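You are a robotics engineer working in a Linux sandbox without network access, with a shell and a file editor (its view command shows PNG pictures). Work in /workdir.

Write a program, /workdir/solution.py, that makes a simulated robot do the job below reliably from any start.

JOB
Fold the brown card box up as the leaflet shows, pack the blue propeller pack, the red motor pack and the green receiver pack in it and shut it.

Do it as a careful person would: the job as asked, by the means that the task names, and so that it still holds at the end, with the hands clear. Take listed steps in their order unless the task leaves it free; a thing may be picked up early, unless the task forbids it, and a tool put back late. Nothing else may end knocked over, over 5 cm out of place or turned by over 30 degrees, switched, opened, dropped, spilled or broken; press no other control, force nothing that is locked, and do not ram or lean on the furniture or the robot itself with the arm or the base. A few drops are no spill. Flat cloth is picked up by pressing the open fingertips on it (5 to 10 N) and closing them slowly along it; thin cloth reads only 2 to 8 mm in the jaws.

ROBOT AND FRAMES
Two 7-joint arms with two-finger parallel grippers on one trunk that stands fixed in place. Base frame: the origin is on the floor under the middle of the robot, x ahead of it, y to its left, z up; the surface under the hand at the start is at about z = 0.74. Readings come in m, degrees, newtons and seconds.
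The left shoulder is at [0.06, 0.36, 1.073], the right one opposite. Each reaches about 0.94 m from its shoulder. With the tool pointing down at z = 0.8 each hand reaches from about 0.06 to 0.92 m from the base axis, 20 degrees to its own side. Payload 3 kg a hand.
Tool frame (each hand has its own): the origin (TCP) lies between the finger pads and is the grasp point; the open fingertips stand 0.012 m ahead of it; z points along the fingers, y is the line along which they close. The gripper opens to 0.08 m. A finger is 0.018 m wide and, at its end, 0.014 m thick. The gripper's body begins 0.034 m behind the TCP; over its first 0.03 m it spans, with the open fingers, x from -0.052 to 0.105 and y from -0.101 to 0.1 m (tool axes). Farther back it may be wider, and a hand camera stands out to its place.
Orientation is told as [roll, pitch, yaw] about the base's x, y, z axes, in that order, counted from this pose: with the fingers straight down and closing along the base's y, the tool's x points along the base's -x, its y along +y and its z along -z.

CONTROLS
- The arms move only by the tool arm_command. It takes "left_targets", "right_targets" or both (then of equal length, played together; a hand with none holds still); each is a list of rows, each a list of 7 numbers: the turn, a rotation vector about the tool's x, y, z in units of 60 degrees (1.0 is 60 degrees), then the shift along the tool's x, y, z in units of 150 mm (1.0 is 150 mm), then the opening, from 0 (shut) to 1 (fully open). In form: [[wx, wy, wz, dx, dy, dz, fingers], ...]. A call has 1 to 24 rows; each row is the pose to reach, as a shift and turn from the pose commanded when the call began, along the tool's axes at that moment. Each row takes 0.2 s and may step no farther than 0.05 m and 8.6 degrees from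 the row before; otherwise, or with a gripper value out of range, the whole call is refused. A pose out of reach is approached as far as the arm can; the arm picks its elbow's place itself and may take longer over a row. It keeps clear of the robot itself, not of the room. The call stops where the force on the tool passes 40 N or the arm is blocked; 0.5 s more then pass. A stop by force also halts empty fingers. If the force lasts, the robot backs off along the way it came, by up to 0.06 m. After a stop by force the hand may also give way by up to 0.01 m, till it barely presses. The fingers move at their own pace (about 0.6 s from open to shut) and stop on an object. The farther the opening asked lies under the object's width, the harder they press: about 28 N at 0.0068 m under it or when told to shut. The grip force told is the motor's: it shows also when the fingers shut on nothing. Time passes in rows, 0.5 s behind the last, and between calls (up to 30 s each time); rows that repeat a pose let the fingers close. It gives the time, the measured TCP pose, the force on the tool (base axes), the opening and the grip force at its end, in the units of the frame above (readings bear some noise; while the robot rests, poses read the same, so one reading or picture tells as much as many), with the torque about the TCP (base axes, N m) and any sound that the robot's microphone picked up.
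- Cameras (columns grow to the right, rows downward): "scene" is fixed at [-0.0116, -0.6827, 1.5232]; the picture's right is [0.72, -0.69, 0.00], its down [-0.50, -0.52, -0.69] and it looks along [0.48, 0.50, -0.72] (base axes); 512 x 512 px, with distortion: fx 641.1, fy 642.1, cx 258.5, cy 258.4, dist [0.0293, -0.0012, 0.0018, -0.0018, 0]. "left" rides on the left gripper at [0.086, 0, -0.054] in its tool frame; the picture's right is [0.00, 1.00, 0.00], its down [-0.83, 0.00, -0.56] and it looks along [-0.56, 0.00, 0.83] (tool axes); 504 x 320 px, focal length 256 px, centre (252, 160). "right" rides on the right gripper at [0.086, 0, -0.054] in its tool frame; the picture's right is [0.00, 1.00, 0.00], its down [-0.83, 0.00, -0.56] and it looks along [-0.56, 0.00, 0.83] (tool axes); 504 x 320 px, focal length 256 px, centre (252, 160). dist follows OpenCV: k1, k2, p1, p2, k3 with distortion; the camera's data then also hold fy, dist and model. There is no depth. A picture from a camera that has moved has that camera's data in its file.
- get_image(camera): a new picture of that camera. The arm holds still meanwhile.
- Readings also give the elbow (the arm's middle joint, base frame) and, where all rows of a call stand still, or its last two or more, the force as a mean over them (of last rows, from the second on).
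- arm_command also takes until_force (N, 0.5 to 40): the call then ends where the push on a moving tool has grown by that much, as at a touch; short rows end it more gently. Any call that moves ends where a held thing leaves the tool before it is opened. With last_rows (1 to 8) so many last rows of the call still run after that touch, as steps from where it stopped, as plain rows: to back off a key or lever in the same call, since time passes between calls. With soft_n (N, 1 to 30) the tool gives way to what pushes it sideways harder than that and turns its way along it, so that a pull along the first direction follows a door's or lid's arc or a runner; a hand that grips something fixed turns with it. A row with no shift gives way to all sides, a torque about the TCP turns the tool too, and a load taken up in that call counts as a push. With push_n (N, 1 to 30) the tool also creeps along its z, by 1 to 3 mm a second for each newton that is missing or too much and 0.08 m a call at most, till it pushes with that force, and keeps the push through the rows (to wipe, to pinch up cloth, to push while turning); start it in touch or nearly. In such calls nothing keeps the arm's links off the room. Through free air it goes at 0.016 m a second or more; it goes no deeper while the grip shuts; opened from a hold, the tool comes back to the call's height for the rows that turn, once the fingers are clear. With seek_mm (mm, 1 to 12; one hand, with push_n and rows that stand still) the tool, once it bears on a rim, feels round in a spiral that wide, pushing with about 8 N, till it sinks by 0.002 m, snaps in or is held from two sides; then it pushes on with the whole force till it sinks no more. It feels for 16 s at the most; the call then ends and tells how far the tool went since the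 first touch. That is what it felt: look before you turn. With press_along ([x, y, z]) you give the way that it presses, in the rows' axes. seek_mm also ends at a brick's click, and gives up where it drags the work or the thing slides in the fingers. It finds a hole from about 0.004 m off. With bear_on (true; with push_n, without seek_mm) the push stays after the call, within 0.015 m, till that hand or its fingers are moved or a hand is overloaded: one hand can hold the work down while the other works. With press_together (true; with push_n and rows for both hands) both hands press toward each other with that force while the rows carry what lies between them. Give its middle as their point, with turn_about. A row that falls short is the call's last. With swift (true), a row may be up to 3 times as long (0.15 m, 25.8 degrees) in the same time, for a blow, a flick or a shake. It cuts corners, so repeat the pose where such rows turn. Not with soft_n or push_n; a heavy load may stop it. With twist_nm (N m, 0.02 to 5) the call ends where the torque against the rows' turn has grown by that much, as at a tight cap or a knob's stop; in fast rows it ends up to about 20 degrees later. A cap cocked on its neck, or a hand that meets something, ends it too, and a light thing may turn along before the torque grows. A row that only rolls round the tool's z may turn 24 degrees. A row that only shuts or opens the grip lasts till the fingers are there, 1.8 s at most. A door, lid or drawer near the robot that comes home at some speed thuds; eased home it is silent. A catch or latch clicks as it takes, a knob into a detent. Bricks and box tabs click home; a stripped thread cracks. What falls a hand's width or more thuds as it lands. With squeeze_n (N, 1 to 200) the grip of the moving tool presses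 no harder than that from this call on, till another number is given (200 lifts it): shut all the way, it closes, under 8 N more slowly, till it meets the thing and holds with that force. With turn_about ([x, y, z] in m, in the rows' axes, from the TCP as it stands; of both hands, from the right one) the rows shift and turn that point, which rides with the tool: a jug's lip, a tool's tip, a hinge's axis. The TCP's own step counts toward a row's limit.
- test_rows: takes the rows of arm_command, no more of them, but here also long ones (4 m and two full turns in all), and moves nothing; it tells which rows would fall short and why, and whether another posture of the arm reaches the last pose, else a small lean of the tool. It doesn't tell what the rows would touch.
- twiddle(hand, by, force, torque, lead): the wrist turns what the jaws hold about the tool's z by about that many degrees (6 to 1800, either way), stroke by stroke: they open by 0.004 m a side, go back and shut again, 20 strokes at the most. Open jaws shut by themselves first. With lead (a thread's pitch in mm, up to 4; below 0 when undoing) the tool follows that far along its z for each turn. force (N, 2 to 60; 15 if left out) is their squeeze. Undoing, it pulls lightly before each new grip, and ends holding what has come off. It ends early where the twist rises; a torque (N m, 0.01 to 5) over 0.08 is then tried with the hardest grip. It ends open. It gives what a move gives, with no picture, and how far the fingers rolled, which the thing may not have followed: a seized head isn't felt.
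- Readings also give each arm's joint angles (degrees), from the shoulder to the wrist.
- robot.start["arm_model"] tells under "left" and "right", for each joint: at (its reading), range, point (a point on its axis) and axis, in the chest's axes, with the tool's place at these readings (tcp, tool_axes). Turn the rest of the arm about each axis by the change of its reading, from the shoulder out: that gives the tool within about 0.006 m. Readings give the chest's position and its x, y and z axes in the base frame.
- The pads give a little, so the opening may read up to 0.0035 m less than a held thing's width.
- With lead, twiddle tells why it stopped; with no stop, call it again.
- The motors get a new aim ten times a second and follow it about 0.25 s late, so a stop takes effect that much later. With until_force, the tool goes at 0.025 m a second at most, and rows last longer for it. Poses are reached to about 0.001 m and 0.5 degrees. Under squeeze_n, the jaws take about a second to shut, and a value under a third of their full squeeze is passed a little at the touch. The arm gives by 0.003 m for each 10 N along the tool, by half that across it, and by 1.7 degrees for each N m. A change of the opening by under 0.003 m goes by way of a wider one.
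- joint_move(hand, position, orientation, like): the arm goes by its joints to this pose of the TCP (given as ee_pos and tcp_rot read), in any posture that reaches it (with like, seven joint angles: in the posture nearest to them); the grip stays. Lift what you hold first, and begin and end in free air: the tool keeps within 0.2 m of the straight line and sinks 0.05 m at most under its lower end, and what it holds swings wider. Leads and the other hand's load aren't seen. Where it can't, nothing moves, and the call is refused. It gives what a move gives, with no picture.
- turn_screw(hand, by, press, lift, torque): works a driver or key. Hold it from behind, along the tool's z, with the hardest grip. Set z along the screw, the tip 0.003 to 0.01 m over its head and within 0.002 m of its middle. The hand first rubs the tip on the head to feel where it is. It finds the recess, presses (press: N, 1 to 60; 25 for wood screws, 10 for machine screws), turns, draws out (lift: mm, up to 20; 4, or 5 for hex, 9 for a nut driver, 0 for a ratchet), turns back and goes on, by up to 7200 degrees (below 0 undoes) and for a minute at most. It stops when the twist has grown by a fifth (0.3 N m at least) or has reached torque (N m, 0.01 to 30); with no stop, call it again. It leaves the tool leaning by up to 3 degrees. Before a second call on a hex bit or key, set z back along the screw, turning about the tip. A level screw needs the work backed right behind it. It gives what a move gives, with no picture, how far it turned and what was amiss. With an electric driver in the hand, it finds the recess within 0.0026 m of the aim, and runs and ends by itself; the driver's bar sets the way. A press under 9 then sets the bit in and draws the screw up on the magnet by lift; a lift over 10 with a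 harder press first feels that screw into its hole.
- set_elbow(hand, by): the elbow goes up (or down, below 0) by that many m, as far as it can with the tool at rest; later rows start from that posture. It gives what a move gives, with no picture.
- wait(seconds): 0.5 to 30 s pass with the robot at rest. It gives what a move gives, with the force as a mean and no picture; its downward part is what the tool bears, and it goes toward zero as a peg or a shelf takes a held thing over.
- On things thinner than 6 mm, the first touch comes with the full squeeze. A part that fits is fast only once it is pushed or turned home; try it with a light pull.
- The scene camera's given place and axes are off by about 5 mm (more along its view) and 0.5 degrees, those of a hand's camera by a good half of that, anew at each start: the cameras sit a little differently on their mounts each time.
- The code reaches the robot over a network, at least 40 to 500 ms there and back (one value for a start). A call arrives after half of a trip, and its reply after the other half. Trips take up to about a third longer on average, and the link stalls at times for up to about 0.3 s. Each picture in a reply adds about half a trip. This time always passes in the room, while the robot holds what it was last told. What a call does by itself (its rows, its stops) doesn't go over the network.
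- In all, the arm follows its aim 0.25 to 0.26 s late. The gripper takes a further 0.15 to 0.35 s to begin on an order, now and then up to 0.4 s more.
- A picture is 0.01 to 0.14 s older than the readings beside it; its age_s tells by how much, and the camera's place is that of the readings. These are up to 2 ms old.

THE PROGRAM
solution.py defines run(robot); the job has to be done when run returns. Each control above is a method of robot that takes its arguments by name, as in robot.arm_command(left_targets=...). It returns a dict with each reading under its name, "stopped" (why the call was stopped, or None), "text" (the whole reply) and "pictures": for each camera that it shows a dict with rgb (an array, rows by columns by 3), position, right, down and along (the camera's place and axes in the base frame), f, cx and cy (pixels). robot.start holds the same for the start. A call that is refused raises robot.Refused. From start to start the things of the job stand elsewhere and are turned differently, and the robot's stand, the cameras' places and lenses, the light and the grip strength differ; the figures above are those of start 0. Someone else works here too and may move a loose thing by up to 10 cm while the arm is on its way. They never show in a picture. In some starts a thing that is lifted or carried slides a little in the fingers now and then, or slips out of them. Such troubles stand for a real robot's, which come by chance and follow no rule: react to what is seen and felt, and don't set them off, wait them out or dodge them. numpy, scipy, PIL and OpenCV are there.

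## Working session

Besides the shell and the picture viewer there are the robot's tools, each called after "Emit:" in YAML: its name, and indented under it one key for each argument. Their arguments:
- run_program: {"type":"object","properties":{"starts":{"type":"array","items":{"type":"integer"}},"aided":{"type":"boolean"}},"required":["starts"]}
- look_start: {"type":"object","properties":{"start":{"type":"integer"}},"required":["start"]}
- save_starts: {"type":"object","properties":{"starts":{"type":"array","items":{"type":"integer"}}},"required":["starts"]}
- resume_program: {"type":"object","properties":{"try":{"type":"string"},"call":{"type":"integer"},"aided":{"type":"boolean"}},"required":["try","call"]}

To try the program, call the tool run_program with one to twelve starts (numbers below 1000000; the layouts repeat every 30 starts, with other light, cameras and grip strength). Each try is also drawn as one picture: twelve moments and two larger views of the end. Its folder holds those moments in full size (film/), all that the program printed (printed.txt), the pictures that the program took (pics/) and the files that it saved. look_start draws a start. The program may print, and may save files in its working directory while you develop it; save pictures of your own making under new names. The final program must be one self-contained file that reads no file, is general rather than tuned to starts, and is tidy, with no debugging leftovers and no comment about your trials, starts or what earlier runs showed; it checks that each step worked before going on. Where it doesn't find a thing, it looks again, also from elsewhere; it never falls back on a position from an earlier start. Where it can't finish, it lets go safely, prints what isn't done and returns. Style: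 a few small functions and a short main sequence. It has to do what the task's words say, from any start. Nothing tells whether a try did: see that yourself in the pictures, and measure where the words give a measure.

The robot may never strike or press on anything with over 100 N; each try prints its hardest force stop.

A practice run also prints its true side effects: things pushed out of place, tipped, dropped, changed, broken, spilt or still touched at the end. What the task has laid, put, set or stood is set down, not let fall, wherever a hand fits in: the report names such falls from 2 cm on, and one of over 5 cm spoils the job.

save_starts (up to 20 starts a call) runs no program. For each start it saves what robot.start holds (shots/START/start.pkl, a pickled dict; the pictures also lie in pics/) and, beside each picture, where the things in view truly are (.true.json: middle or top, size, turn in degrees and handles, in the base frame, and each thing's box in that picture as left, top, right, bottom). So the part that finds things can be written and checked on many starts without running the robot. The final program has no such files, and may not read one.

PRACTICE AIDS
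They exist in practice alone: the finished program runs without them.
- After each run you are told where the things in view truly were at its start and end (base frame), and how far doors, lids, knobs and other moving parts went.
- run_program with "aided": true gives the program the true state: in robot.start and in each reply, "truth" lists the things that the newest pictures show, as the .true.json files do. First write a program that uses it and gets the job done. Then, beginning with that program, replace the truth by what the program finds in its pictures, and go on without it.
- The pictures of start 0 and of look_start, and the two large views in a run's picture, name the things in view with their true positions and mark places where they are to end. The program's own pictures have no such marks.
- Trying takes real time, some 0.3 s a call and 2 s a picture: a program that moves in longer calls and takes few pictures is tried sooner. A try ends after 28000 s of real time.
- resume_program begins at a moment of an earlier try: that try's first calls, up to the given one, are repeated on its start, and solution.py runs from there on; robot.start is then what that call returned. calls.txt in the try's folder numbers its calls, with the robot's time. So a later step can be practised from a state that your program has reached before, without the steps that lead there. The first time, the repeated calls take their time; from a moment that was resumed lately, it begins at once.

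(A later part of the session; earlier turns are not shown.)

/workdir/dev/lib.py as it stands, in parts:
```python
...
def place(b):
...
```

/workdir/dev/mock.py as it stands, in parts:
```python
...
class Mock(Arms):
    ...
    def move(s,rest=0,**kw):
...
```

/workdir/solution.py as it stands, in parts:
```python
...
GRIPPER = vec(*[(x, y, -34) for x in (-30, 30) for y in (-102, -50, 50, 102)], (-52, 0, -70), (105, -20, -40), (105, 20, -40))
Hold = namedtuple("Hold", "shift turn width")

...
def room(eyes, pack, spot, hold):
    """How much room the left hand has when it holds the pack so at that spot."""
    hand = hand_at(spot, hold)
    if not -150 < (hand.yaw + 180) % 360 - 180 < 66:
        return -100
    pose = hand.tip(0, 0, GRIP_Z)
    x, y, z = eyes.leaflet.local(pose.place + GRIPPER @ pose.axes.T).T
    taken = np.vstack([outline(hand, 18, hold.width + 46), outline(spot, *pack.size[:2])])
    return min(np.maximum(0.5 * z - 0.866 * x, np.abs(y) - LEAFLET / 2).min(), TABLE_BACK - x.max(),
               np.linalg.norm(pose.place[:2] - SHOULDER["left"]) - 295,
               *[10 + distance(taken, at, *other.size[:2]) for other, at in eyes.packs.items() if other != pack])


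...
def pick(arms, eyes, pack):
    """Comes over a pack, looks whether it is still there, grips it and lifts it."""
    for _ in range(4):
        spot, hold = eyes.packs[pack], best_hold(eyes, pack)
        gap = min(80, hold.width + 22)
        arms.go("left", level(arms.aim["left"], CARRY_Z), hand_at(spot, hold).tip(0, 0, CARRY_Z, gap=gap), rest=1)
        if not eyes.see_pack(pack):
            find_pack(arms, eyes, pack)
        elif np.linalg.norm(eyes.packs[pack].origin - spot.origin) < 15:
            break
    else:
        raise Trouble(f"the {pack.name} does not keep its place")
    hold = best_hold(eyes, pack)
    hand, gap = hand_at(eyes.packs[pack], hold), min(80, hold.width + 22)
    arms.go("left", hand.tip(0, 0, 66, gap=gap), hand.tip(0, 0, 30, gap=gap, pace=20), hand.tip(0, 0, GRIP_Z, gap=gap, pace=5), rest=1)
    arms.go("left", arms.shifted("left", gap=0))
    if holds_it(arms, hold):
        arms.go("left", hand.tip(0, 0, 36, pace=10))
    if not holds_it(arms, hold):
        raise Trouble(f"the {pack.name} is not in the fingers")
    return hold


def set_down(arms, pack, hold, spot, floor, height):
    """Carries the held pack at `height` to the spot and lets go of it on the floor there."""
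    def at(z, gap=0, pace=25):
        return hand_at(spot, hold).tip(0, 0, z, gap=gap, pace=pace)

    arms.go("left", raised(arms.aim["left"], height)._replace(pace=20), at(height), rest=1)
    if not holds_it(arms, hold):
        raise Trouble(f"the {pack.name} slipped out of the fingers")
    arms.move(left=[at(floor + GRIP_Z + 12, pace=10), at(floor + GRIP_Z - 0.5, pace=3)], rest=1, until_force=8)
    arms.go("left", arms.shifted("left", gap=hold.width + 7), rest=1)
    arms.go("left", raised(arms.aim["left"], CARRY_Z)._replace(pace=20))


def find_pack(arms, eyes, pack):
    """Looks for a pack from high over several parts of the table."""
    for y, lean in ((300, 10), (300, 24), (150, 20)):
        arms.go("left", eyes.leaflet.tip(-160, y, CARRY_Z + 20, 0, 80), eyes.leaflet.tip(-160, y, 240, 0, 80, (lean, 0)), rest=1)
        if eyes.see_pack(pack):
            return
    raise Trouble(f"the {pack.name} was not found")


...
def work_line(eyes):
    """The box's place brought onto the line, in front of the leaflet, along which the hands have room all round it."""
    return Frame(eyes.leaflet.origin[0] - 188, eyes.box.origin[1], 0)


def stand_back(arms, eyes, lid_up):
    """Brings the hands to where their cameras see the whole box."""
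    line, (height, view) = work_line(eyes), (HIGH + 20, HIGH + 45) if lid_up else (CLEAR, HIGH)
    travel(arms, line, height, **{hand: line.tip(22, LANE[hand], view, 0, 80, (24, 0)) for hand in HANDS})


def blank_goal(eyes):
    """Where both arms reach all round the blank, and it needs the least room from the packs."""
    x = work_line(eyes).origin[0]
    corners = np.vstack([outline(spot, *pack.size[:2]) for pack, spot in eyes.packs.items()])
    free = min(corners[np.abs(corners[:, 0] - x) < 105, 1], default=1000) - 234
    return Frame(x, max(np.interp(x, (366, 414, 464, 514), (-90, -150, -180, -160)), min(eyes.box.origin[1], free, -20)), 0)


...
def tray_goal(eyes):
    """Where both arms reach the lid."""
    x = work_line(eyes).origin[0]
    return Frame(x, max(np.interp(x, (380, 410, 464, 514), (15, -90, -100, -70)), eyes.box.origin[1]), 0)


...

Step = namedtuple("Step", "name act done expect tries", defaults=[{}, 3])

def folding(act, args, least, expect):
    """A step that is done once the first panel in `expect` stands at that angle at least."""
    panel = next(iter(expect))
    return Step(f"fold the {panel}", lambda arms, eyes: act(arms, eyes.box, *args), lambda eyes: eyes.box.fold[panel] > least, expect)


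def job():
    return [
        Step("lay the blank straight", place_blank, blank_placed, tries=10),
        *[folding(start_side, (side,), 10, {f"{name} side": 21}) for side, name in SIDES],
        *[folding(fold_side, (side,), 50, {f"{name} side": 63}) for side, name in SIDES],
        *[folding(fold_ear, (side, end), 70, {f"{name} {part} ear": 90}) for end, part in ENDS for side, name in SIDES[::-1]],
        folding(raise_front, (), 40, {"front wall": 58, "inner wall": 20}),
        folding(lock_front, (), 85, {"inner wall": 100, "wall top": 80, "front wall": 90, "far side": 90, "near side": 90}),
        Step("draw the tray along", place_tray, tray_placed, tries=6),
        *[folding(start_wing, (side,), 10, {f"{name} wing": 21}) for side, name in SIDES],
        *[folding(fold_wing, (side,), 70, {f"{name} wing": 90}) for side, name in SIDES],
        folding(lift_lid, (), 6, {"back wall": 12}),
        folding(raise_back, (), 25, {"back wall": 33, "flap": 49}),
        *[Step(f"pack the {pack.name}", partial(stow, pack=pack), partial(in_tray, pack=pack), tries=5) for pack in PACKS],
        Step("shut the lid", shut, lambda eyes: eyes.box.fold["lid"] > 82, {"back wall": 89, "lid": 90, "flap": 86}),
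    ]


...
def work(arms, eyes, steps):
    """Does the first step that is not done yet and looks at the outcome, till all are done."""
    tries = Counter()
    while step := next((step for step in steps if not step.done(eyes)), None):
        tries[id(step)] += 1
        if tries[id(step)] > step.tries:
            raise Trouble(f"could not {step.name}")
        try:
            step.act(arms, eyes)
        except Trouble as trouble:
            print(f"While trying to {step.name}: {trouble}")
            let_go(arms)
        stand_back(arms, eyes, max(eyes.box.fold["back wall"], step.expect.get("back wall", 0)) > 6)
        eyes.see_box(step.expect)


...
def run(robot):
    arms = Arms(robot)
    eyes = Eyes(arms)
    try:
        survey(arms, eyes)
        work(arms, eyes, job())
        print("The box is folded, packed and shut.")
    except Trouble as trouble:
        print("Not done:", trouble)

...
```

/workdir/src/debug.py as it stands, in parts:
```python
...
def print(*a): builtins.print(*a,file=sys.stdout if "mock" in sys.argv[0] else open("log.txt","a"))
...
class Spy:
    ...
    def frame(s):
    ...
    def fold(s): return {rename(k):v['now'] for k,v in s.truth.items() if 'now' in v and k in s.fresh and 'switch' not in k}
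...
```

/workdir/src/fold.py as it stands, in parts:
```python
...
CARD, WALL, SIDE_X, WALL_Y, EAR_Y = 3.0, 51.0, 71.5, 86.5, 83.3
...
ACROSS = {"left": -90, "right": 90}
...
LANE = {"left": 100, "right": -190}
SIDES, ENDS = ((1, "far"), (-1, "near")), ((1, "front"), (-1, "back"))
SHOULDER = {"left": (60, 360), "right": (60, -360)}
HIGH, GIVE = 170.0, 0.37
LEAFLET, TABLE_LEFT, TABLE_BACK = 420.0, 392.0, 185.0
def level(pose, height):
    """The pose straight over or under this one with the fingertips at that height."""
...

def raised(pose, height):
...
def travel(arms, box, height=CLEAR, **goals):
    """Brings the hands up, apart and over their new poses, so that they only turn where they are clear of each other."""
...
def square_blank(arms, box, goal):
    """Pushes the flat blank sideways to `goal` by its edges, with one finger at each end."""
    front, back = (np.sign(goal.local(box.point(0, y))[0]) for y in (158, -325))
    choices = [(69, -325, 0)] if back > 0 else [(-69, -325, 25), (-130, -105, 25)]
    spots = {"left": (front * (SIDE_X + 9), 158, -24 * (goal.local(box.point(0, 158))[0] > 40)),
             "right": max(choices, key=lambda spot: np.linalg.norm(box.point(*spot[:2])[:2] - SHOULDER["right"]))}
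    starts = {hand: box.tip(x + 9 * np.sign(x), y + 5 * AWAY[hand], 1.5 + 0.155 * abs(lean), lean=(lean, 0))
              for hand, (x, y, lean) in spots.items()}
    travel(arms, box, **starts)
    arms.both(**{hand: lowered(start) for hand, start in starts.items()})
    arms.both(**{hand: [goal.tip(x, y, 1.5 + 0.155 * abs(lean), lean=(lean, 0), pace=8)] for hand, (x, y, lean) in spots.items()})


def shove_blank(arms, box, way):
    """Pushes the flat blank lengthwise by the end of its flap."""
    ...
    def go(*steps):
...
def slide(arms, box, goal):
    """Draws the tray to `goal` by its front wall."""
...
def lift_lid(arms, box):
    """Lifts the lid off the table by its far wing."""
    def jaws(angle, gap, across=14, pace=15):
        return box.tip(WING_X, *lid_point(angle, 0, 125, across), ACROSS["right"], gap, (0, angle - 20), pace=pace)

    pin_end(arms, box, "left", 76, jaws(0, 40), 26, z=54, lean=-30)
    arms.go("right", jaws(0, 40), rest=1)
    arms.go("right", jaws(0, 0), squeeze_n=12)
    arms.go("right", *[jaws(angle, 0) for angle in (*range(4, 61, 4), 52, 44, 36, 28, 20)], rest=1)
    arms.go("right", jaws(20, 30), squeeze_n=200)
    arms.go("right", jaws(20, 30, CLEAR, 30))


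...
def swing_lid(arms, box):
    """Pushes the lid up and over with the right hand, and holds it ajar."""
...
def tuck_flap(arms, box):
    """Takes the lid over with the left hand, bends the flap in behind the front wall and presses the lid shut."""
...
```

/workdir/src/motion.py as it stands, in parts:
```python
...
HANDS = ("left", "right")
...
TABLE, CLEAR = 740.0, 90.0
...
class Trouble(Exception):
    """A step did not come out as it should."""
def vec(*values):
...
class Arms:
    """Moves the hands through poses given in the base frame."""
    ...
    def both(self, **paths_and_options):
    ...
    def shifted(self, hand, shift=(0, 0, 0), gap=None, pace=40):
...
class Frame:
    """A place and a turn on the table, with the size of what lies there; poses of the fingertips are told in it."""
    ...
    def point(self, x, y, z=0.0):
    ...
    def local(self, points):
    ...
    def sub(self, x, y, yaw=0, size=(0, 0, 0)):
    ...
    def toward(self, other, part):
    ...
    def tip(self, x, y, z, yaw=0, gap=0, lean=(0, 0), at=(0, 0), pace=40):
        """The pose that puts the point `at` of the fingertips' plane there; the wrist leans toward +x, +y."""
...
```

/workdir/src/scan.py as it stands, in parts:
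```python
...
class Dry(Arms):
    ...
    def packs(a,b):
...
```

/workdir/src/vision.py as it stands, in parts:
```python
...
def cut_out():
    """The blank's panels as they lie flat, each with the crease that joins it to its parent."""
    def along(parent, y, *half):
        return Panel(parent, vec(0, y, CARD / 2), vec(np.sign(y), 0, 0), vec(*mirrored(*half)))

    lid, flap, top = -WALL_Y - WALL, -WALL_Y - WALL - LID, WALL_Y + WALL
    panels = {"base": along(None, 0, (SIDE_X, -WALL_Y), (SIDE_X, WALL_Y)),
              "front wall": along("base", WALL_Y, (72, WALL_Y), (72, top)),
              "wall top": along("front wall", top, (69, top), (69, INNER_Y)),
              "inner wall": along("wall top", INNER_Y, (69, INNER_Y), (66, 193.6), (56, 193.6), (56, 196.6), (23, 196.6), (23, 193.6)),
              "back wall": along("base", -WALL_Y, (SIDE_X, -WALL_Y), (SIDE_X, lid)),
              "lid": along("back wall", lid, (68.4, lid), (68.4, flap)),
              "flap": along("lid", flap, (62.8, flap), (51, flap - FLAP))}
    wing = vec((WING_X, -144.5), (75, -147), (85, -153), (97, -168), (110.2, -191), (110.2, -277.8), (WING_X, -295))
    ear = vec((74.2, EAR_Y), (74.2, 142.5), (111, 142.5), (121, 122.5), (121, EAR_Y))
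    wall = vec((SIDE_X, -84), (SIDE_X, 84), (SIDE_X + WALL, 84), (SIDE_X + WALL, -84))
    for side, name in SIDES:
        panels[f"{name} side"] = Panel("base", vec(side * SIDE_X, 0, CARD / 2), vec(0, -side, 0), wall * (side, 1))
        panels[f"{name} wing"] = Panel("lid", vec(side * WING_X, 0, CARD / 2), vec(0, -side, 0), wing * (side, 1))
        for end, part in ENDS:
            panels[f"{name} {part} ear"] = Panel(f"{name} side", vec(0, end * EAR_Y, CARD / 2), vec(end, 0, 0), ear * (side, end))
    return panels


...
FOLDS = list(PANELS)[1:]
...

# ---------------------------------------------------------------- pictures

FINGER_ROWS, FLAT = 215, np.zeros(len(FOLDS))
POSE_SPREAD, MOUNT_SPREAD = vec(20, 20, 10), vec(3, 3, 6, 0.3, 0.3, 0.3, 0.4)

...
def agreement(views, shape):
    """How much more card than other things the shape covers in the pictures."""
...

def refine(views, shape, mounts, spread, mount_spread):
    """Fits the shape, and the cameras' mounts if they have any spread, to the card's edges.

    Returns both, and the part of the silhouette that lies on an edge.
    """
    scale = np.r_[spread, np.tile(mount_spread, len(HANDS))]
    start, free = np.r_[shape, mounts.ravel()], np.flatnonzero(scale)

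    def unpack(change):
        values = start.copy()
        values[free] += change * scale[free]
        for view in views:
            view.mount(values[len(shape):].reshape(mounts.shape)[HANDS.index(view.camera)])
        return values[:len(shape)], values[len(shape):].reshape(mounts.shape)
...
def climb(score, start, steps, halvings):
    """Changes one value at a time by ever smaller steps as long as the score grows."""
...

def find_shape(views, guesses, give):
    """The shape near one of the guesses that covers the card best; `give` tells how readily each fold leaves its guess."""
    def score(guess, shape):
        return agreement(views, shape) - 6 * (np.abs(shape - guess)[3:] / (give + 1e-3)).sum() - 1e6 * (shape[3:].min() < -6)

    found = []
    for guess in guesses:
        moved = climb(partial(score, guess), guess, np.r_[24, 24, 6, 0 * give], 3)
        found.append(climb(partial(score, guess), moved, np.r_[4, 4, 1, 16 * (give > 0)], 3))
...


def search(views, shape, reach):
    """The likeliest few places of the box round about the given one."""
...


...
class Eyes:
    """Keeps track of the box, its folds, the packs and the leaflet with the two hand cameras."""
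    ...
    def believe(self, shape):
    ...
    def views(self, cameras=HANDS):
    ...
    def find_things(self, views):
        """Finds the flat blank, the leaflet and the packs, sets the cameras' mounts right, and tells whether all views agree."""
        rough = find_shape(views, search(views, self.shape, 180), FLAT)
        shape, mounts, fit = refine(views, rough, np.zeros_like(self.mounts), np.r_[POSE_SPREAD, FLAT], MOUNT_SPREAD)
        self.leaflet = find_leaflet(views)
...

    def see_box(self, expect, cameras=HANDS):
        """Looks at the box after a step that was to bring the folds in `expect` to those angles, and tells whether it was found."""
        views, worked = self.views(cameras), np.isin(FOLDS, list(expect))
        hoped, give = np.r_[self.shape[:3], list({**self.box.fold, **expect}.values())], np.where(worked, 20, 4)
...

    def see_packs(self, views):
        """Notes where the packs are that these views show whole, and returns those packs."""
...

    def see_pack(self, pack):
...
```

```bash
cd /workdir; python3 - <<'E'
s=open('src/vision.py').read()
a=s.index('def find_shape'); b=s.index('def search')
s=s[:a]+'''def find_shape(views, guesses, loose):
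    """The shape near one of the guesses that covers the card best, with a liking for the first; only `loose` folds may change."""
    def score(guess, shape):
        return agreement(views, shape) - 0.4 * np.abs(shape - guess)[3:].sum() - 1e6 * (shape[3:].min() < -6)

    found = []
    for guess in guesses:
        moved = climb(partial(score, guess), guess, np.r_[24, 24, 6, FLAT], 3)
        found.append(climb(partial(score, guess), moved, np.r_[4, 4, 1, 16 * loose], 4))
    return max(found, key=partial(score, guesses[0]))


'''+s[b:]
a=s.index('        views, worked = self.views'); b=s.index('    def see_packs')
s=s[:a]+'''        views, loose = self.views(cameras), np.isin(FOLDS, [*expect, "far side", "near side"])
        guesses = [np.r_[self.shape[:3], list({**self.box.fold, **expect}.values())], self.shape]
        shape, _, fit = refine(views, find_shape(views, guesses, loose), self.mounts, 3 * loose)
        if fit < 0.7:
            guesses = [shape, *search(views, guesses[0], 135), *search(views, guesses[1], 135)]
            shape, _, fit = refine(views, find_shape(views, guesses, FLAT + 1), self.mounts, FLAT + 3)
        if fit > 0.6:
            self.believe(np.r_[shape[:3], np.maximum(shape[3:], 0)])
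            self.see_packs(views)
        return fit > 0.6

'''+s[b:]
s=s.replace("def refine(views, shape, mounts, spread, mount_spread):","def refine(views, shape, mounts, fold_spread, mount_spread=0 * MOUNT_SPREAD):")
s=s.replace("scale = np.r_[spread, np.tile","scale = np.r_[20, 20, 10, fold_spread, np.tile").replace("np.r_[POSE_SPREAD, FLAT], MOUNT_SPREAD)","FLAT, MOUNT_SPREAD)")
s=s.replace("FINGER_ROWS, FLAT = 215, np.zeros(len(FOLDS))\nPOSE_SPREAD, MOUNT_SPREAD = vec(20, 20, 10), vec(3, 3, 6, 0.3, 0.3, 0.3, 0.4)","FINGER_ROWS, FLAT, MOUNT_SPREAD = 215, np.zeros(len(FOLDS)), vec(3, 3, 6, 0.3, 0.3, 0.3, 0.4)")
open('src/vision.py','w').write(s)
E
export OMP_NUM_THREADS=1 OPENBLAS_NUM_THREADS=1; python3 dev/v6.py runs/089_start{2,3,9,10} > /tmp/a.txt & python3 dev/v6.py runs/089_start{15,19,23,27} > /tmp/b.txt; wait; cat /tmp/a.txt /tmp/b.txt
```

```text
runs/089_start2 True True [0.1 0.8 0. ] [603.5 -66.  740. ] 3 2.9
   5 True 0.9 [-0.   1.3 -0.1] ['fs'] fs18/21 0.4
   15 True 0.95 [-0.2  1.   0.1] ['fw'] fw17/21 0.4
   28 True 0.89 [-3.6  0.2 -0.2] ['bw', 'l', 'f'] 0.5
runs/089_start3 True True [0.5 0.7 0.1] [ 653. -162.  740.] 3 3.0
   16 True 0.92 [-0.5  0.7  0.2] ['iw', 'wt', 'fw', 'fs', 'ns'] fw46/50 wt59/31 iw75/68 0.5
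   17 True 0.97 [-0.   0.4  0. ] ['iw', 'wt', 'fw', 'fs', 'ns'] wt47/35 iw65/68 0.6
   18 True 0.98 [-0.2  0.6  0.1] ['iw', 'wt', 'fw', 'fs', 'ns'] wt46/35 iw62/68 0.5
runs/089_start9 True True [-0.1  0.4 -0.1] [ 653. -267.  740.] 3 2.7
runs/089_start10 True True [-0.6  0.2 -0.1] [ 539. -201.  740.] 3 2.8
   18 True 0.96 [-0.7 -0.2 -0.1] ['fw', 'wt', 'iw'] iw7/4 0.5
   21 True 0.94 [-0.3  0.2 -0.1] ['fw'] fw18/15 0.4
   33 True 0.8 [-6.2  2.7  0.5] ['bw', 'l', 'f'] bw49/44 l17/25 f73/64 fs83/90 ns97/90 nw100/89 5.9
   34 True 0.77 [-1.   0.3 -0.1] ['bw', 'l'] f73/47 nw100/89 0.3
   35 True 0.87 [-3.2  0.3  0. ] ['bw', 'l', 'f'] l87/92 fbe66/89 nw100/89 0.6
runs/089_start15 True True [-0.4  1.2  0.2] [ 552.5 -267.   740. ] 3 2.8
   24 True 0.93 [-0.4  1.8  0.1] [] 0.5
   29 True 0.94 [-0.7  1.7  0.1] ['bw'] 0.5
   31 True 0.87 [ 0.3  1.8 -0. ] ['nw'] nw39/21 0.4
   32 True 0.84 [-0.2  0.4  0.3] ['nw'] ffe54/90 4.1
   33 True 0.8 [ 2.2  2.5 -0.4] ['nw'] fw59/90 wt68/93 iw100/86 bw0/13 fbe82/89 4.0
runs/089_start19 True True [-0.4  0.4 -0.2] [ 704. -123.  740.] 3 2.9
   13 True 0.96 [-0.8 -0.1 -0.2] ['iw', 'wt', 'fw', 'fs', 'ns'] fw43/50 wt62/34 iw40/67 0.7
   14 True 0.95 [-1.3  0.2 -0. ] ['iw', 'wt', 'fw', 'fs', 'ns'] wt49/38 iw92/66 0.5
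   15 True 0.98 [-0.6  0.  -0. ] ['iw', 'wt', 'fw', 'fs', 'ns'] wt43/39 0.6
runs/089_start23 True True [-0.1  0.8  0.2] [ 552.5 -117.   740. ] 3 2.8
   9 True 0.94 [-0.3  0.6  0.2] ['nfe'] nfe90/96 0.5
   10 True 0.95 [-0.1  0.6  0.3] ['ffe'] nfe90/96 0.5
   11 True 0.95 [-0.2  0.5  0.3] ['nbe'] nfe90/96 0.4
   13 True 0.95 [-0.1  0.5  0.2] ['fw', 'wt', 'iw'] nfe90/96 0.5
   16 True 0.82 [0.2 0.9 0.2] ['fw'] fw18/24 0.5
   22 True 0.87 [0.4 1.2 0.1] ['bw'] f51/0 nw35/6 0.4
   23 True 0.8 [ 0.1  1.3 -0.6] ['nw'] f51/1 nw49/20 0.4
   24 True 0.86 [-0.2  1.8  0. ] ['nw'] 3.7
   26 True 0.84 [-0.2  2.7  0.3] ['bw'] f48/-0 0.4
   27 True 0.94 [-0.1  2.3  0.1] ['bw', 'f'] 0.5
   29 True 0.94 [0.  2.4 0.2] [] 0.4
   31 True 0.92 [0.4 2.4 0.1] [] 0.3
   33 True 0.91 [0.1 2.3 0.1] [] 0.4
   34 True 0.79 [0.1 0.5 0.4] ['bw', 'l'] 0.4
runs/089_start27 True True [-0.3  0.3  0.1] [ 603.5 -270.   740. ] 3 2.6
   6 True 0.98 [-0.6  0.2  0.2] [] ns18/-0 0.3
   19 True 0.96 [-0.5 -0.4  0. ] ['fw', 'wt', 'iw'] fw46/41 wt9/16 0.5
   20 True 0.93 [-1.5  0.3  0.3] ['iw', 'wt', 'fw', 'fs', 'ns'] fw47/51 wt55/36 iw37/62 fs60/64 0.6
   21 True 0.95 [-0.9  0.1  0.2] ['iw', 'wt', 'fw', 'fs', 'ns'] wt55/40 iw38/57 nbe91/72 0.6
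   22 True 0.97 [-0.8 -0.1 -0.1] ['iw', 'wt', 'fw', 'fs', 'ns'] wt59/40 iw36/56 nbe91/72 0.7
```

```bash
cd /workdir; cp src/main.py old/main_v2.py; python3 - <<'E'
s=open('src/vision.py').read()
s=s.replace('''        views, loose = self.views(cameras), np.isin(FOLDS, [*expect, "far side", "near side"])
''','''        views = self.views(cameras)
        loose = np.array([name in expect or (name.endswith("side") and angle > 30) for name, angle in self.box.fold.items()])
''')
s=s.replace('''# ---------------------------------------------------------------- pictures

''','''# ---------------------------------------------------------------- seeing

Pack = namedtuple("Pack", "name size berth channel purity")
PACKS = (Pack("green receiver pack", (58, 34, 17), (-28, 26), 1, 0.2), Pack("red motor pack", (44, 40, 20), (33, 26), 0, 0.5),
         Pack("blue propeller pack", (84, 34, 18), (0, -37), 2, 0.27))
''')
open('src/vision.py','w').write(s)
s=open('src/fold.py').read()
s=s.replace("choices = [(69, -325, 0)] if back > 0 else [(-69, -325, 25), (-130, -105, 25)]",
 'choices = [(69, -325, 0)] if back > 0 else [(-69, -325, 25), (-130, -105, 25)][:1 if box.fold["near side"] > STARTED else 2]')
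s=s.replace("HIGH, GIVE = 170.0, 0.37","HIGH, GIVE, STARTED = 170.0, 0.37, 7")
open('src/fold.py','w').write(s)
E
cat > src/main.py <<'E'


# ---------------------------------------------------------------- packing

GRIP_Z, CARRY_Z = 10, 76
GRIPPER = vec(*[(x, y, -34) for x in (-30, 30) for y in (-102, -50, 50, 102)], (-52, 0, -70), (105, -20, -40), (105, 20, -40))
Hold = namedtuple("Hold", "shift turn width")


def outline(spot):
    """Points over the rectangle that something covers on the table."""
    return vec(*[spot.point(x * spot.size[0], y * spot.size[1]) for x, y in product(np.linspace(-0.5, 0.5, 5), repeat=2)])


def distances(points, spot):
    """How far each point lies outside of that rectangle."""
    return (np.abs(spot.local(points)[:, :2]) - np.divide(spot.size[:2], 2)).max(axis=1)


def hand_at(spot, hold):
    return spot.sub(hold.shift, 0, hold.turn, (18, hold.width + 46))


def room(eyes, pack, spot, hold):
    """How much room the left hand has when it holds the pack so at that spot."""
    hand = hand_at(spot, hold)
    if not -150 < (hand.yaw + 180) % 360 - 180 < 66:
        return -100
    pose = hand.tip(0, 0, GRIP_Z)
    x, y, z = eyes.leaflet.local(pose.place + GRIPPER @ pose.axes.T).T
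    taken = np.vstack([outline(hand), outline(spot)])
    walls = distances(outline(hand), eyes.box.sub(0, 0, 0, (2 * SIDE_X, 2 * WALL_Y)))
    return min(np.maximum(0.5 * z - 0.866 * x, np.abs(y) - LEAFLET / 2).min(), TABLE_BACK - x.max(),
               np.linalg.norm(pose.place[:2] - SHOULDER["left"]) - 295, max(8 + walls.min(), 4 - walls.max()),
               *[10 + distances(taken, at).min() for other, at in eyes.packs.items() if other != pack])


def best_hold(eyes, pack):
    spot = eyes.packs[pack]
    length, width, _ = spot.size
    holds = [Hold(shift, turn, width) for shift in (0, -length / 4, length / 4) for turn in (0, 180)]
    holds += [Hold(0, turn, length) for turn in (90, -90) if length < 60]
    return max(holds, key=lambda hold: min(20, room(eyes, pack, spot, hold)) - abs(hold.shift) / 4 - hold.width / 8)


def holds_it(arms, hold):
    return abs(arms.pose("left").gap - hold.width) < 7


def find_pack(arms, eyes, pack):
    """Looks for a pack from high over several parts of the table."""
    beside = max(60, eyes.leaflet.origin[1] + 300 - eyes.box.origin[1])
    for y, lean in ((beside, 10), (beside, 24), (60, 20), (beside + 70, 14)):
        view = work_line(eyes).tip(28, y, 240, 0, 80, (lean, 0))
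        arms.go("left", raised(arms.aim["left"], CARRY_Z + 20), level(view, CARRY_Z + 60), view, rest=1)
        if eyes.see_pack(pack):
            return
    raise Trouble(f"the {pack.name} was not found")


def pick(arms, eyes, pack):
    """Comes over a pack, looks whether it is still there, grips it and lifts it."""
    for _ in range(4):
        spot, hold = eyes.packs[pack], best_hold(eyes, pack)
        arms.go("left", raised(arms.aim["left"], CARRY_Z), hand_at(spot, hold).tip(0, 0, CARRY_Z, gap=80), rest=1)
        if not eyes.see_pack(pack):
            find_pack(arms, eyes, pack)
        if np.linalg.norm(eyes.packs[pack].origin - spot.origin) < 15:
            break
    else:
        raise Trouble(f"the {pack.name} does not keep its place")
    hold = best_hold(eyes, pack)
    hand, gap = hand_at(eyes.packs[pack], hold), min(80, hold.width + 18)
    arms.go("left", *[hand.tip(0, 0, z, gap=gap, pace=pace) for z, pace in ((CARRY_Z, 40), (66, 10), (30, 20))], rest=1)
    if arms.move(left=[hand.tip(0, 0, GRIP_Z, gap=gap, pace=5)], rest=1, until_force=10):
        raise Trouble(f"the fingers met something on their way round the {pack.name}")
    arms.go("left", arms.shifted("left", gap=0))
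    if holds_it(arms, hold):
        arms.go("left", level(arms.aim["left"], 36)._replace(pace=10))
    if not holds_it(arms, hold):
        raise Trouble(f"the {pack.name} is not in the fingers")
    return hold


def set_down(arms, eyes, pack, hold, spot, height):
    """Carries the held pack at `height` to the spot, lowers it till it stands, lets go and looks where it is."""
    def at(z, pace):
        return hand_at(spot, hold).tip(0, 0, z, pace=pace)

    arms.go("left", raised(arms.aim["left"], height)._replace(pace=20), at(height, 25), rest=1)
    if not holds_it(arms, hold):
        raise Trouble(f"the {pack.name} slipped out of the fingers")
    arms.move(left=[at(GRIP_Z + 14, 10), at(GRIP_Z - 2, 3)], rest=1, until_force=6)
    arms.go("left", arms.shifted("left", gap=min(80, hold.width + 7)), rest=1)
    arms.go("left", raised(arms.aim["left"], CARRY_Z)._replace(pace=20))
    if not eyes.see_pack(pack):
        find_pack(arms, eyes, pack)


def berth(eyes, pack, size, turn=0):
    return eyes.box.sub(*pack.berth, turn, size)


def in_tray(eyes, pack):
    """Whether the pack lies on the tray's floor, clear of the lid's wings and flap and of the room that the next packs need."""
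    floor, corners = eyes.box.sub(0, -3, 0, (127, 152)), outline(eyes.packs[pack])
    needed = [berth(eyes, later, vec(*later.size) + (0, 36, 0)) for later in PACKS[PACKS.index(pack) + 1:]
              if distances(outline(eyes.packs[later]), floor).max() > 0]
    return distances(corners, floor).max() < 0 and all(distances(corners, spot).min() > 0 for spot in needed)


def stow(arms, eyes, pack):
    arms.go("right", eyes.box.tip(40, -350, HIGH + 45, 0, 80, (24, -10)))
    hold = pick(arms, eyes, pack)
    set_down(arms, eyes, pack, hold, berth(eyes, pack, eyes.packs[pack].size, -hold.turn), CARRY_Z)


def in_the_way(spot, lane):
    return any(distances(outline(spot), part).min() < 0 for part in lane)


def put_aside(arms, eyes, pack, lane):
    """Moves a pack to a free spot beside the leaflet."""
    hold, start = pick(arms, eyes, pack), eyes.packs[pack]
    spots = [eyes.leaflet.sub(x, y, -90 - hold.turn, start.size) for x in range(50, -121, -10) for y in range(280, 381, 10)]
    spots = [spot for spot in spots if not in_the_way(spot, lane) and eyes.leaflet.local(outline(spot))[:, 1].max() < TABLE_LEFT]
    spot = max(spots, key=lambda spot: min(15, room(eyes, pack, spot, hold)), default=start)
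    set_down(arms, eyes, pack, hold, spot, CARRY_Z if eyes.box.fold["far side"] > STARTED else 42)


def clear_lane(arms, eyes, goal, parts):
    """Tells whether the box's way to `goal` is free, or else moves a pack out of it; `parts` are the room that the box needs."""
    way = ((eyes.box.toward(goal, 0.5), 44), (goal, 0))
    lane = [frame.sub(0, 0, 0, np.subtract(part, less)) for frame, less in way for part in parts]
    for pack in sorted(PACKS, key=lambda pack: -eyes.packs[pack].origin[0]):
        if in_the_way(eyes.packs[pack], lane):
            put_aside(arms, eyes, pack, lane)
            return False
    return True


# ---------------------------------------------------------------- the job

BLANK_ROOM, TRAY_ROOM = ((275, 312), (205, 456)), ((190, 256),)


def work_line(eyes):
    """The box's place brought onto the line, in front of the leaflet, along which the hands have room all round it."""
    return Frame(eyes.leaflet.origin[0] - 188, eyes.box.origin[1], 0)


def blank_goal(eyes):
    """Where both arms reach all round the blank, and it needs the least room from the packs."""
    x = work_line(eyes).origin[0]
    corners = np.vstack([outline(spot) for spot in eyes.packs.values()])
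    free = min(corners[np.abs(corners[:, 0] - x) < 105, 1], default=1000) - 234
    return Frame(x, max(np.interp(x, (366, 414, 464, 514), (-90, -150, -180, -160)), min(eyes.box.origin[1], free, -20)), 0)


def blank_error(eyes):
    goal = blank_goal(eyes)
    return max(abs(goal.local(eyes.box.point(0, y))[0]) for y in (158, -325)), goal.local(eyes.box.origin)[1]


def blank_placed(eyes):
    (across, along), slack = blank_error(eyes), 3 if eyes.box.fold["far side"] > STARTED else 1
    return eyes.box.fold["front wall"] > 20 or (across < 7 * slack and -12 * slack < along < 8 * slack)


def place_blank(arms, eyes):
    box, goal, (across, along) = eyes.box, blank_goal(eyes), blank_error(eyes)
    if not clear_lane(arms, eyes, goal, BLANK_ROOM):
        return
    if across < 20 and along < -12:
        shove_blank(arms, box, -along)
    else:
        square_blank(arms, box, goal.sub(0, min(along, 0)))


def tray_goal(eyes):
    """Where both arms reach the lid."""
    x = work_line(eyes).origin[0]
    return Frame(x, max(np.interp(x, (380, 410, 464, 514), (15, -90, -100, -70)), eyes.box.origin[1]), 0)


def tray_placed(eyes):
    error = max(np.linalg.norm(tray_goal(eyes).local(eyes.box.point(0, y)) - (0, y, 0)) for y in (0, -300))
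    return eyes.box.fold["back wall"] > 25 or error < (30 if eyes.box.fold["far wing"] > STARTED else 14)


def place_tray(arms, eyes):
    goal = tray_goal(eyes)
    if clear_lane(arms, eyes, goal, TRAY_ROOM):
        slide(arms, eyes.box, goal)


def shut(arms, eyes):
    swing_lid(arms, eyes.box)
    if not eyes.see_box({"back wall": 91, "lid": 61}, ["left"]):
        raise Trouble("the box was not seen with its lid ajar")
    tuck_flap(arms, eyes.box)


Step = namedtuple("Step", "name act done expect tries", defaults=[{}, 3])


def folding(act, args, least, expect, tries=3):
    """A step that is done once the first panel in `expect` stands at that angle at least."""
    panel = next(iter(expect))
    return Step(f"fold the {panel} to {expect[panel]} degrees", lambda arms, eyes: act(arms, eyes.box, *args),
                lambda eyes: eyes.box.fold[panel] > least, expect, tries)


TRAY = [Step("lay the blank straight", place_blank, blank_placed, tries=12),
        *[folding(start_side, [side], STARTED, {f"{name} side": 19}) for side, name in SIDES],
        *[folding(fold_side, [side], 50, {f"{name} side": 63}) for side, name in SIDES],
        *[folding(fold_ear, [side, end], 60, {f"{name} {part} ear": 90}) for end, part in ENDS for side, name in SIDES[::-1]],
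        folding(raise_front, [], 35, {"front wall": 47, "wall top": 17, "inner wall": 4})]
LOCK = [folding(lock_front, [], 82, {"front wall": 90, "wall top": 85, "inner wall": 95, "far side": 90, "near side": 90}, 1)]
COVER = [Step("draw the tray along", place_tray, tray_placed, tries=7),
         *[folding(start_wing, [side], STARTED, {f"{name} wing": 19}) for side, name in SIDES],
         *[folding(fold_wing, [side], 70, {f"{name} wing": 90}) for side, name in SIDES],
         folding(lift_lid, [], 6, {"back wall": 12}),
         folding(raise_back, [], 25, {"back wall": 33, "flap": 49})]
PACKING = [Step(f"pack the {pack.name}", partial(stow, pack=pack), partial(in_tray, pack=pack), tries=5) for pack in PACKS]
SHUTTING = [Step("shut the lid", shut, lambda eyes: eyes.box.fold["lid"] > 82, {"back wall": 88, "lid": 91, "flap": 87})]


def let_go(arms):
    """Sets down a pack that is still held, and opens the fingers a little where they hold something."""
    if arms.aim["left"].gap == 0 and arms.pose("left").gap > 14:
        arms.move(left=[level(arms.aim["left"], GRIP_Z - 2)._replace(pace=8)], until_force=6)
    for hand in HANDS:
        gap = arms.pose(hand).gap
        arms.move(**{hand: [arms.shifted(hand, gap=min(80, gap + 14) if gap > 0.8 else 0)]}, rest=1, squeeze_n=200)


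def stand_back(arms, eyes, lid_up=False, higher=0):
    """Brings the hands to where their cameras see the whole box."""
    line, (height, view) = work_line(eyes), (HIGH + 20, HIGH + 45) if lid_up else (CLEAR, HIGH)
    travel(arms, line, height, **{hand: line.tip(22, LANE[hand], view + higher, 0, 80, (24, 0)) for hand in HANDS})


def look_over(arms, eyes, expect):
    """Stands back and looks at the box, if need be again and from higher up."""
    for higher in (0, 10, 70, 130):
        try:
            stand_back(arms, eyes, max(eyes.box.fold["back wall"], expect.get("back wall", 0)) > 6, higher)
            if eyes.see_box(expect):
                return
        except Trouble as trouble:
            print(f"While standing back: {trouble}")
    raise Trouble("the box was not found")


def work(arms, eyes, steps):
    """Does the first step that is not done yet and looks at the outcome, till all are done."""
    tries = Counter()
    while step := next((step for step in steps if not step.done(eyes)), None):
        tries[step.name] += 1
        if tries[step.name] > step.tries:
            raise Trouble(f"could not {step.name}")
        try:
            step.act(arms, eyes)
        except Trouble as trouble:
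            print(f"While trying to {step.name}: {trouble}")
            let_go(arms)
        look_over(arms, eyes, step.expect)


def survey(arms, eyes):
    """Finds the things from high up, and then views the blank from two more ways with each hand to set the cameras right."""
    for y in (-60, -10, -110, -60):
        high = {hand: Frame(390, y, 0).tip(0, 1.15 * LANE[hand], 290, 0, 80, (20, 0)) for hand in HANDS}
        arms.both(**{hand: [arms.shifted(hand, (420 - arms.aim[hand].place[0], 0, 0)), high[hand]] for hand in HANDS}, rest=1)
        if not eyes.find_things(views := eyes.views()):
            continue
        arms.both(**{hand: [work_line(eyes).tip(25, LANE[hand], HIGH - 30, ACROSS[hand], 80)] for hand in HANDS}, rest=1)
        views += eyes.views()
        stand_back(arms, eyes)
        if eyes.find_things(views + eyes.views()):
            break
    else:
        raise Trouble("the blank and the leaflet were not found")
    for pack in PACKS:
        if pack not in eyes.packs:
            find_pack(arms, eyes, pack)


def run(robot):
    arms = Arms(robot)
    eyes = Eyes(arms)
    try:
        survey(arms, eyes)
        for steps in (TRAY, LOCK, COVER, PACKING, SHUTTING):
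            work(arms, eyes, steps)
        print("The box is folded, packed and shut.")
    except (Trouble, robot.Refused) as trouble:
        let_go(arms)
        arms.move(**{hand: [raised(arms.aim[hand], HIGH)] for hand in HANDS})
        print("The job is not finished:", trouble)
E
cat dev/mock.py
```

```text
"""kinematic dry run of the whole job: python3 dev/mock.py [layouts]"""
import sys,json,glob,pickle,os
sys.path[:0]=['/workdir/dev']
from kin import *
from multiprocessing import Pool
src=''.join(open('/workdir/src/'+f).read() for f in('motion.py','fold.py','main.py')); exec(compile(src,'sol','exec'))
NAMES=['far side','near side','far front ear','near front ear','far back ear','near back ear','front wall','wall top','inner wall','back wall','lid','far wing','near wing','flap']
def layout(s):
    T={}
    for f in glob.glob(f'/workdir/shots/{s}/pics/*.true.json'):
        t=json.load(open(f)); t=t.get('things',t) if isinstance(t,dict) else t
        for x in t: T[x['name'].replace('brown card box ','')]=x
    return T
class Any:
    def __matmul__(s,o): return np.array([26.,26,26])
    def __getitem__(s,o): return 28.
def holds_it(*a): return True
KIN='-k' in sys.argv
class Mock(Arms):
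    clicks=property(lambda s:2,lambda s,v:None)
    def __init__(s,n):
        st=pickle.load(open(f'/workdir/shots/{n}/start.pkl','rb')); s.reading=st; s.truth=layout(n); s.robot=s
        s.aim={h:Arms.pose(s,h) for h in HANDS}; s.q={h:np.array(st[h+'_joint angles']) for h in HANDS}; s.log={}; s.rows=0; s.calls=0
        s.S={h:spheres(h,s.q[h]) for h in HANDS}; s.notes=[]
        s.leaf=vec(*s.truth['box leaflet']['centre']); s.foot=1000*s.leaf[0]-96.5
    def pose(s,h): return s.aim[h]
    def force(s,h): return Any()
    def move(s,rest=0,**kw):
        fr=sys._getframe(1); names=[]
        while fr:
            if fr.f_code.co_filename=='sol' and fr.f_code.co_name not in('go','both','work','<lambda>','move'): names.append(fr.f_code.co_name)
            fr=fr.f_back
        tag='/'.join(names[::-1][:2])
        P=s.between({h:p for h,p in kw.items() if h in HANDS}); n=max(map(len,P.values())); s.rows+=n+rest; s.calls+=(n+rest+23)//24
        last={h:s.aim[h] for h in P}
        for i in range(n*KIN):
            cur={h:p[min(i,len(p)-1)] for h,p in P.items()}
            if i<n-1 and all(np.linalg.norm(cur[h].place-last[h].place)<35 and np.abs(cur[h].axes-last[h].axes).max()<0.2 for h in P): continue
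            last=cur; m=s.log.setdefault(tag,{})
            def note(k,v,w=''):
                if v<m.get(k,(1e9,))[0]: m[k]=(round(v),w)
            for h,p in cur.items():
                s.q[h],e=ik(h,p.place/1000,p.axes,s.q[h],it=25); s.S[h]=spheres(h,s.q[h],p.gap/80)
                lo,hi=np.array(M[h]['range']).T; mg=np.minimum(s.q[h]-lo,hi-s.q[h]); mg[3]=min(mg[3],(s.q[h][3]-25)/2)
                note('joint',mg.min() if e<0.002 else -1000*e,f'{h[0]}{mg.argmin()+1}{p.place.round()}')
                C=np.array([x[1] for x in s.S[h]]); r=np.array([x[2] for x in s.S[h]])
                d=np.maximum((s.foot/1000-C[:,0])*0.866+(C[:,2]-0.74)*0.5,np.maximum(np.abs(C[:,1]-s.leaf[1])-0.21,C[:,2]-1.005))-r
                note('leaf',1000*d.min(),h[0]+s.S[h][d.argmin()][0])
                d=np.maximum(np.maximum(s.leaf[0]-0.04-C[:,0],C[:,1]-s.leaf[1]-0.31),np.abs(C[:,2]-1.24)-0.05)-r; note('shelf',1000*d.min(),h[0]+s.S[h][d.argmin()][0])
                pz=min((p.place+p.axes@v)[2]-740 for v in((105,20,-38),(105,-20,-38),(30,101,-34),(-30,101,-34),(30,-101,-34),(-30,-101,-34))); note('table',pz,h[0])
            c=clear(s.S['left'],s.S['right']); note('arms',c[0],c[1]+'-'+c[2])
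        s.aim.update({h:p[-1] for h,p in P.items()})
class Eyes:
    def __init__(s,a):
        s.a=a; T=a.truth; t=T['brown card box']; s.fold=dict.fromkeys(NAMES,0.); s.set(Frame(*1000*vec(*t['centre'][:2]),t['yaw']%360-180))
        s.leaflet=Frame(a.foot,1000*a.leaf[1],0); s.packs={p:Frame(*1000*vec(*T[p.name]['centre'][:2]),T[p.name]['yaw']) for p in PACKS}
    def set(s,b): s.box=b; b.fold=s.fold
    def find_things(s): pass
    def calibrate(s): pass
    def see_box(s,expect,c=0): s.fold.update(expect)
    def see_pack(s,p): return True
def wrap(name,after):
    f=globals()[name]
    def g(*a): r=f(*a); after(*a); return r
    globals()[name]=g
E=None
wrap('square_blank',lambda a,b,g:(E.set(g),a.notes.append(f'square{g.origin[:2].round()}')))
wrap('slide',lambda a,b,g:(E.set(g),a.notes.append(f'slide{g.origin[:2].round()}')))
wrap('shove_blank',lambda a,b,w:(E.set(b.sub(0,w)),a.notes.append(f'shove{w:.0f}')))
wrap('set_down',lambda a,p,h,s,f,z:a.notes.append(f'{p.name[0]}{h.shift:.0f}/{h.turn} room{room(E,p,E.packs[p],h):.0f}'+('' if f else f'->{E.leaflet.local(s.origin)[:2].round()}{s.yaw} room{room(E,p,s,h):.0f}')))
def one(n):
    global E
    a=Mock(n); E=Eyes(a)
    try: survey(a,E); work(a,E,job())
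    except Trouble as t: a.notes.append('TROUBLE '+str(t))
    return n,a.log,a.rows,a.calls,a.notes
if __name__=='__main__':
    N=[int(x) for x in sys.argv[1:] if x!='-k'] or range(30)
    with Pool(2) as p: out=p.map(one,N)
    for o in out: print(o[0],o[2],' '.join(o[4]))
    for tag in dict.fromkeys(t for o in out for t in o[1]):
        line=tag.ljust(30)
        for k,lim in(('arms',20),('joint',3),('leaf',10),('shelf',20),('table',4)):
            v=sorted((o[1][tag][k][0],o[0],o[1][tag][k][1]) for o in out if tag in o[1]); bad=[x[1] for x in v if x[0]<lim]
            if bad: line+=f" {k} {v[0][0]}@{v[0][1]}:{v[0][2]} BAD{bad[:8]}{len(bad)}"
        if 'BAD' in line: print(line)
```

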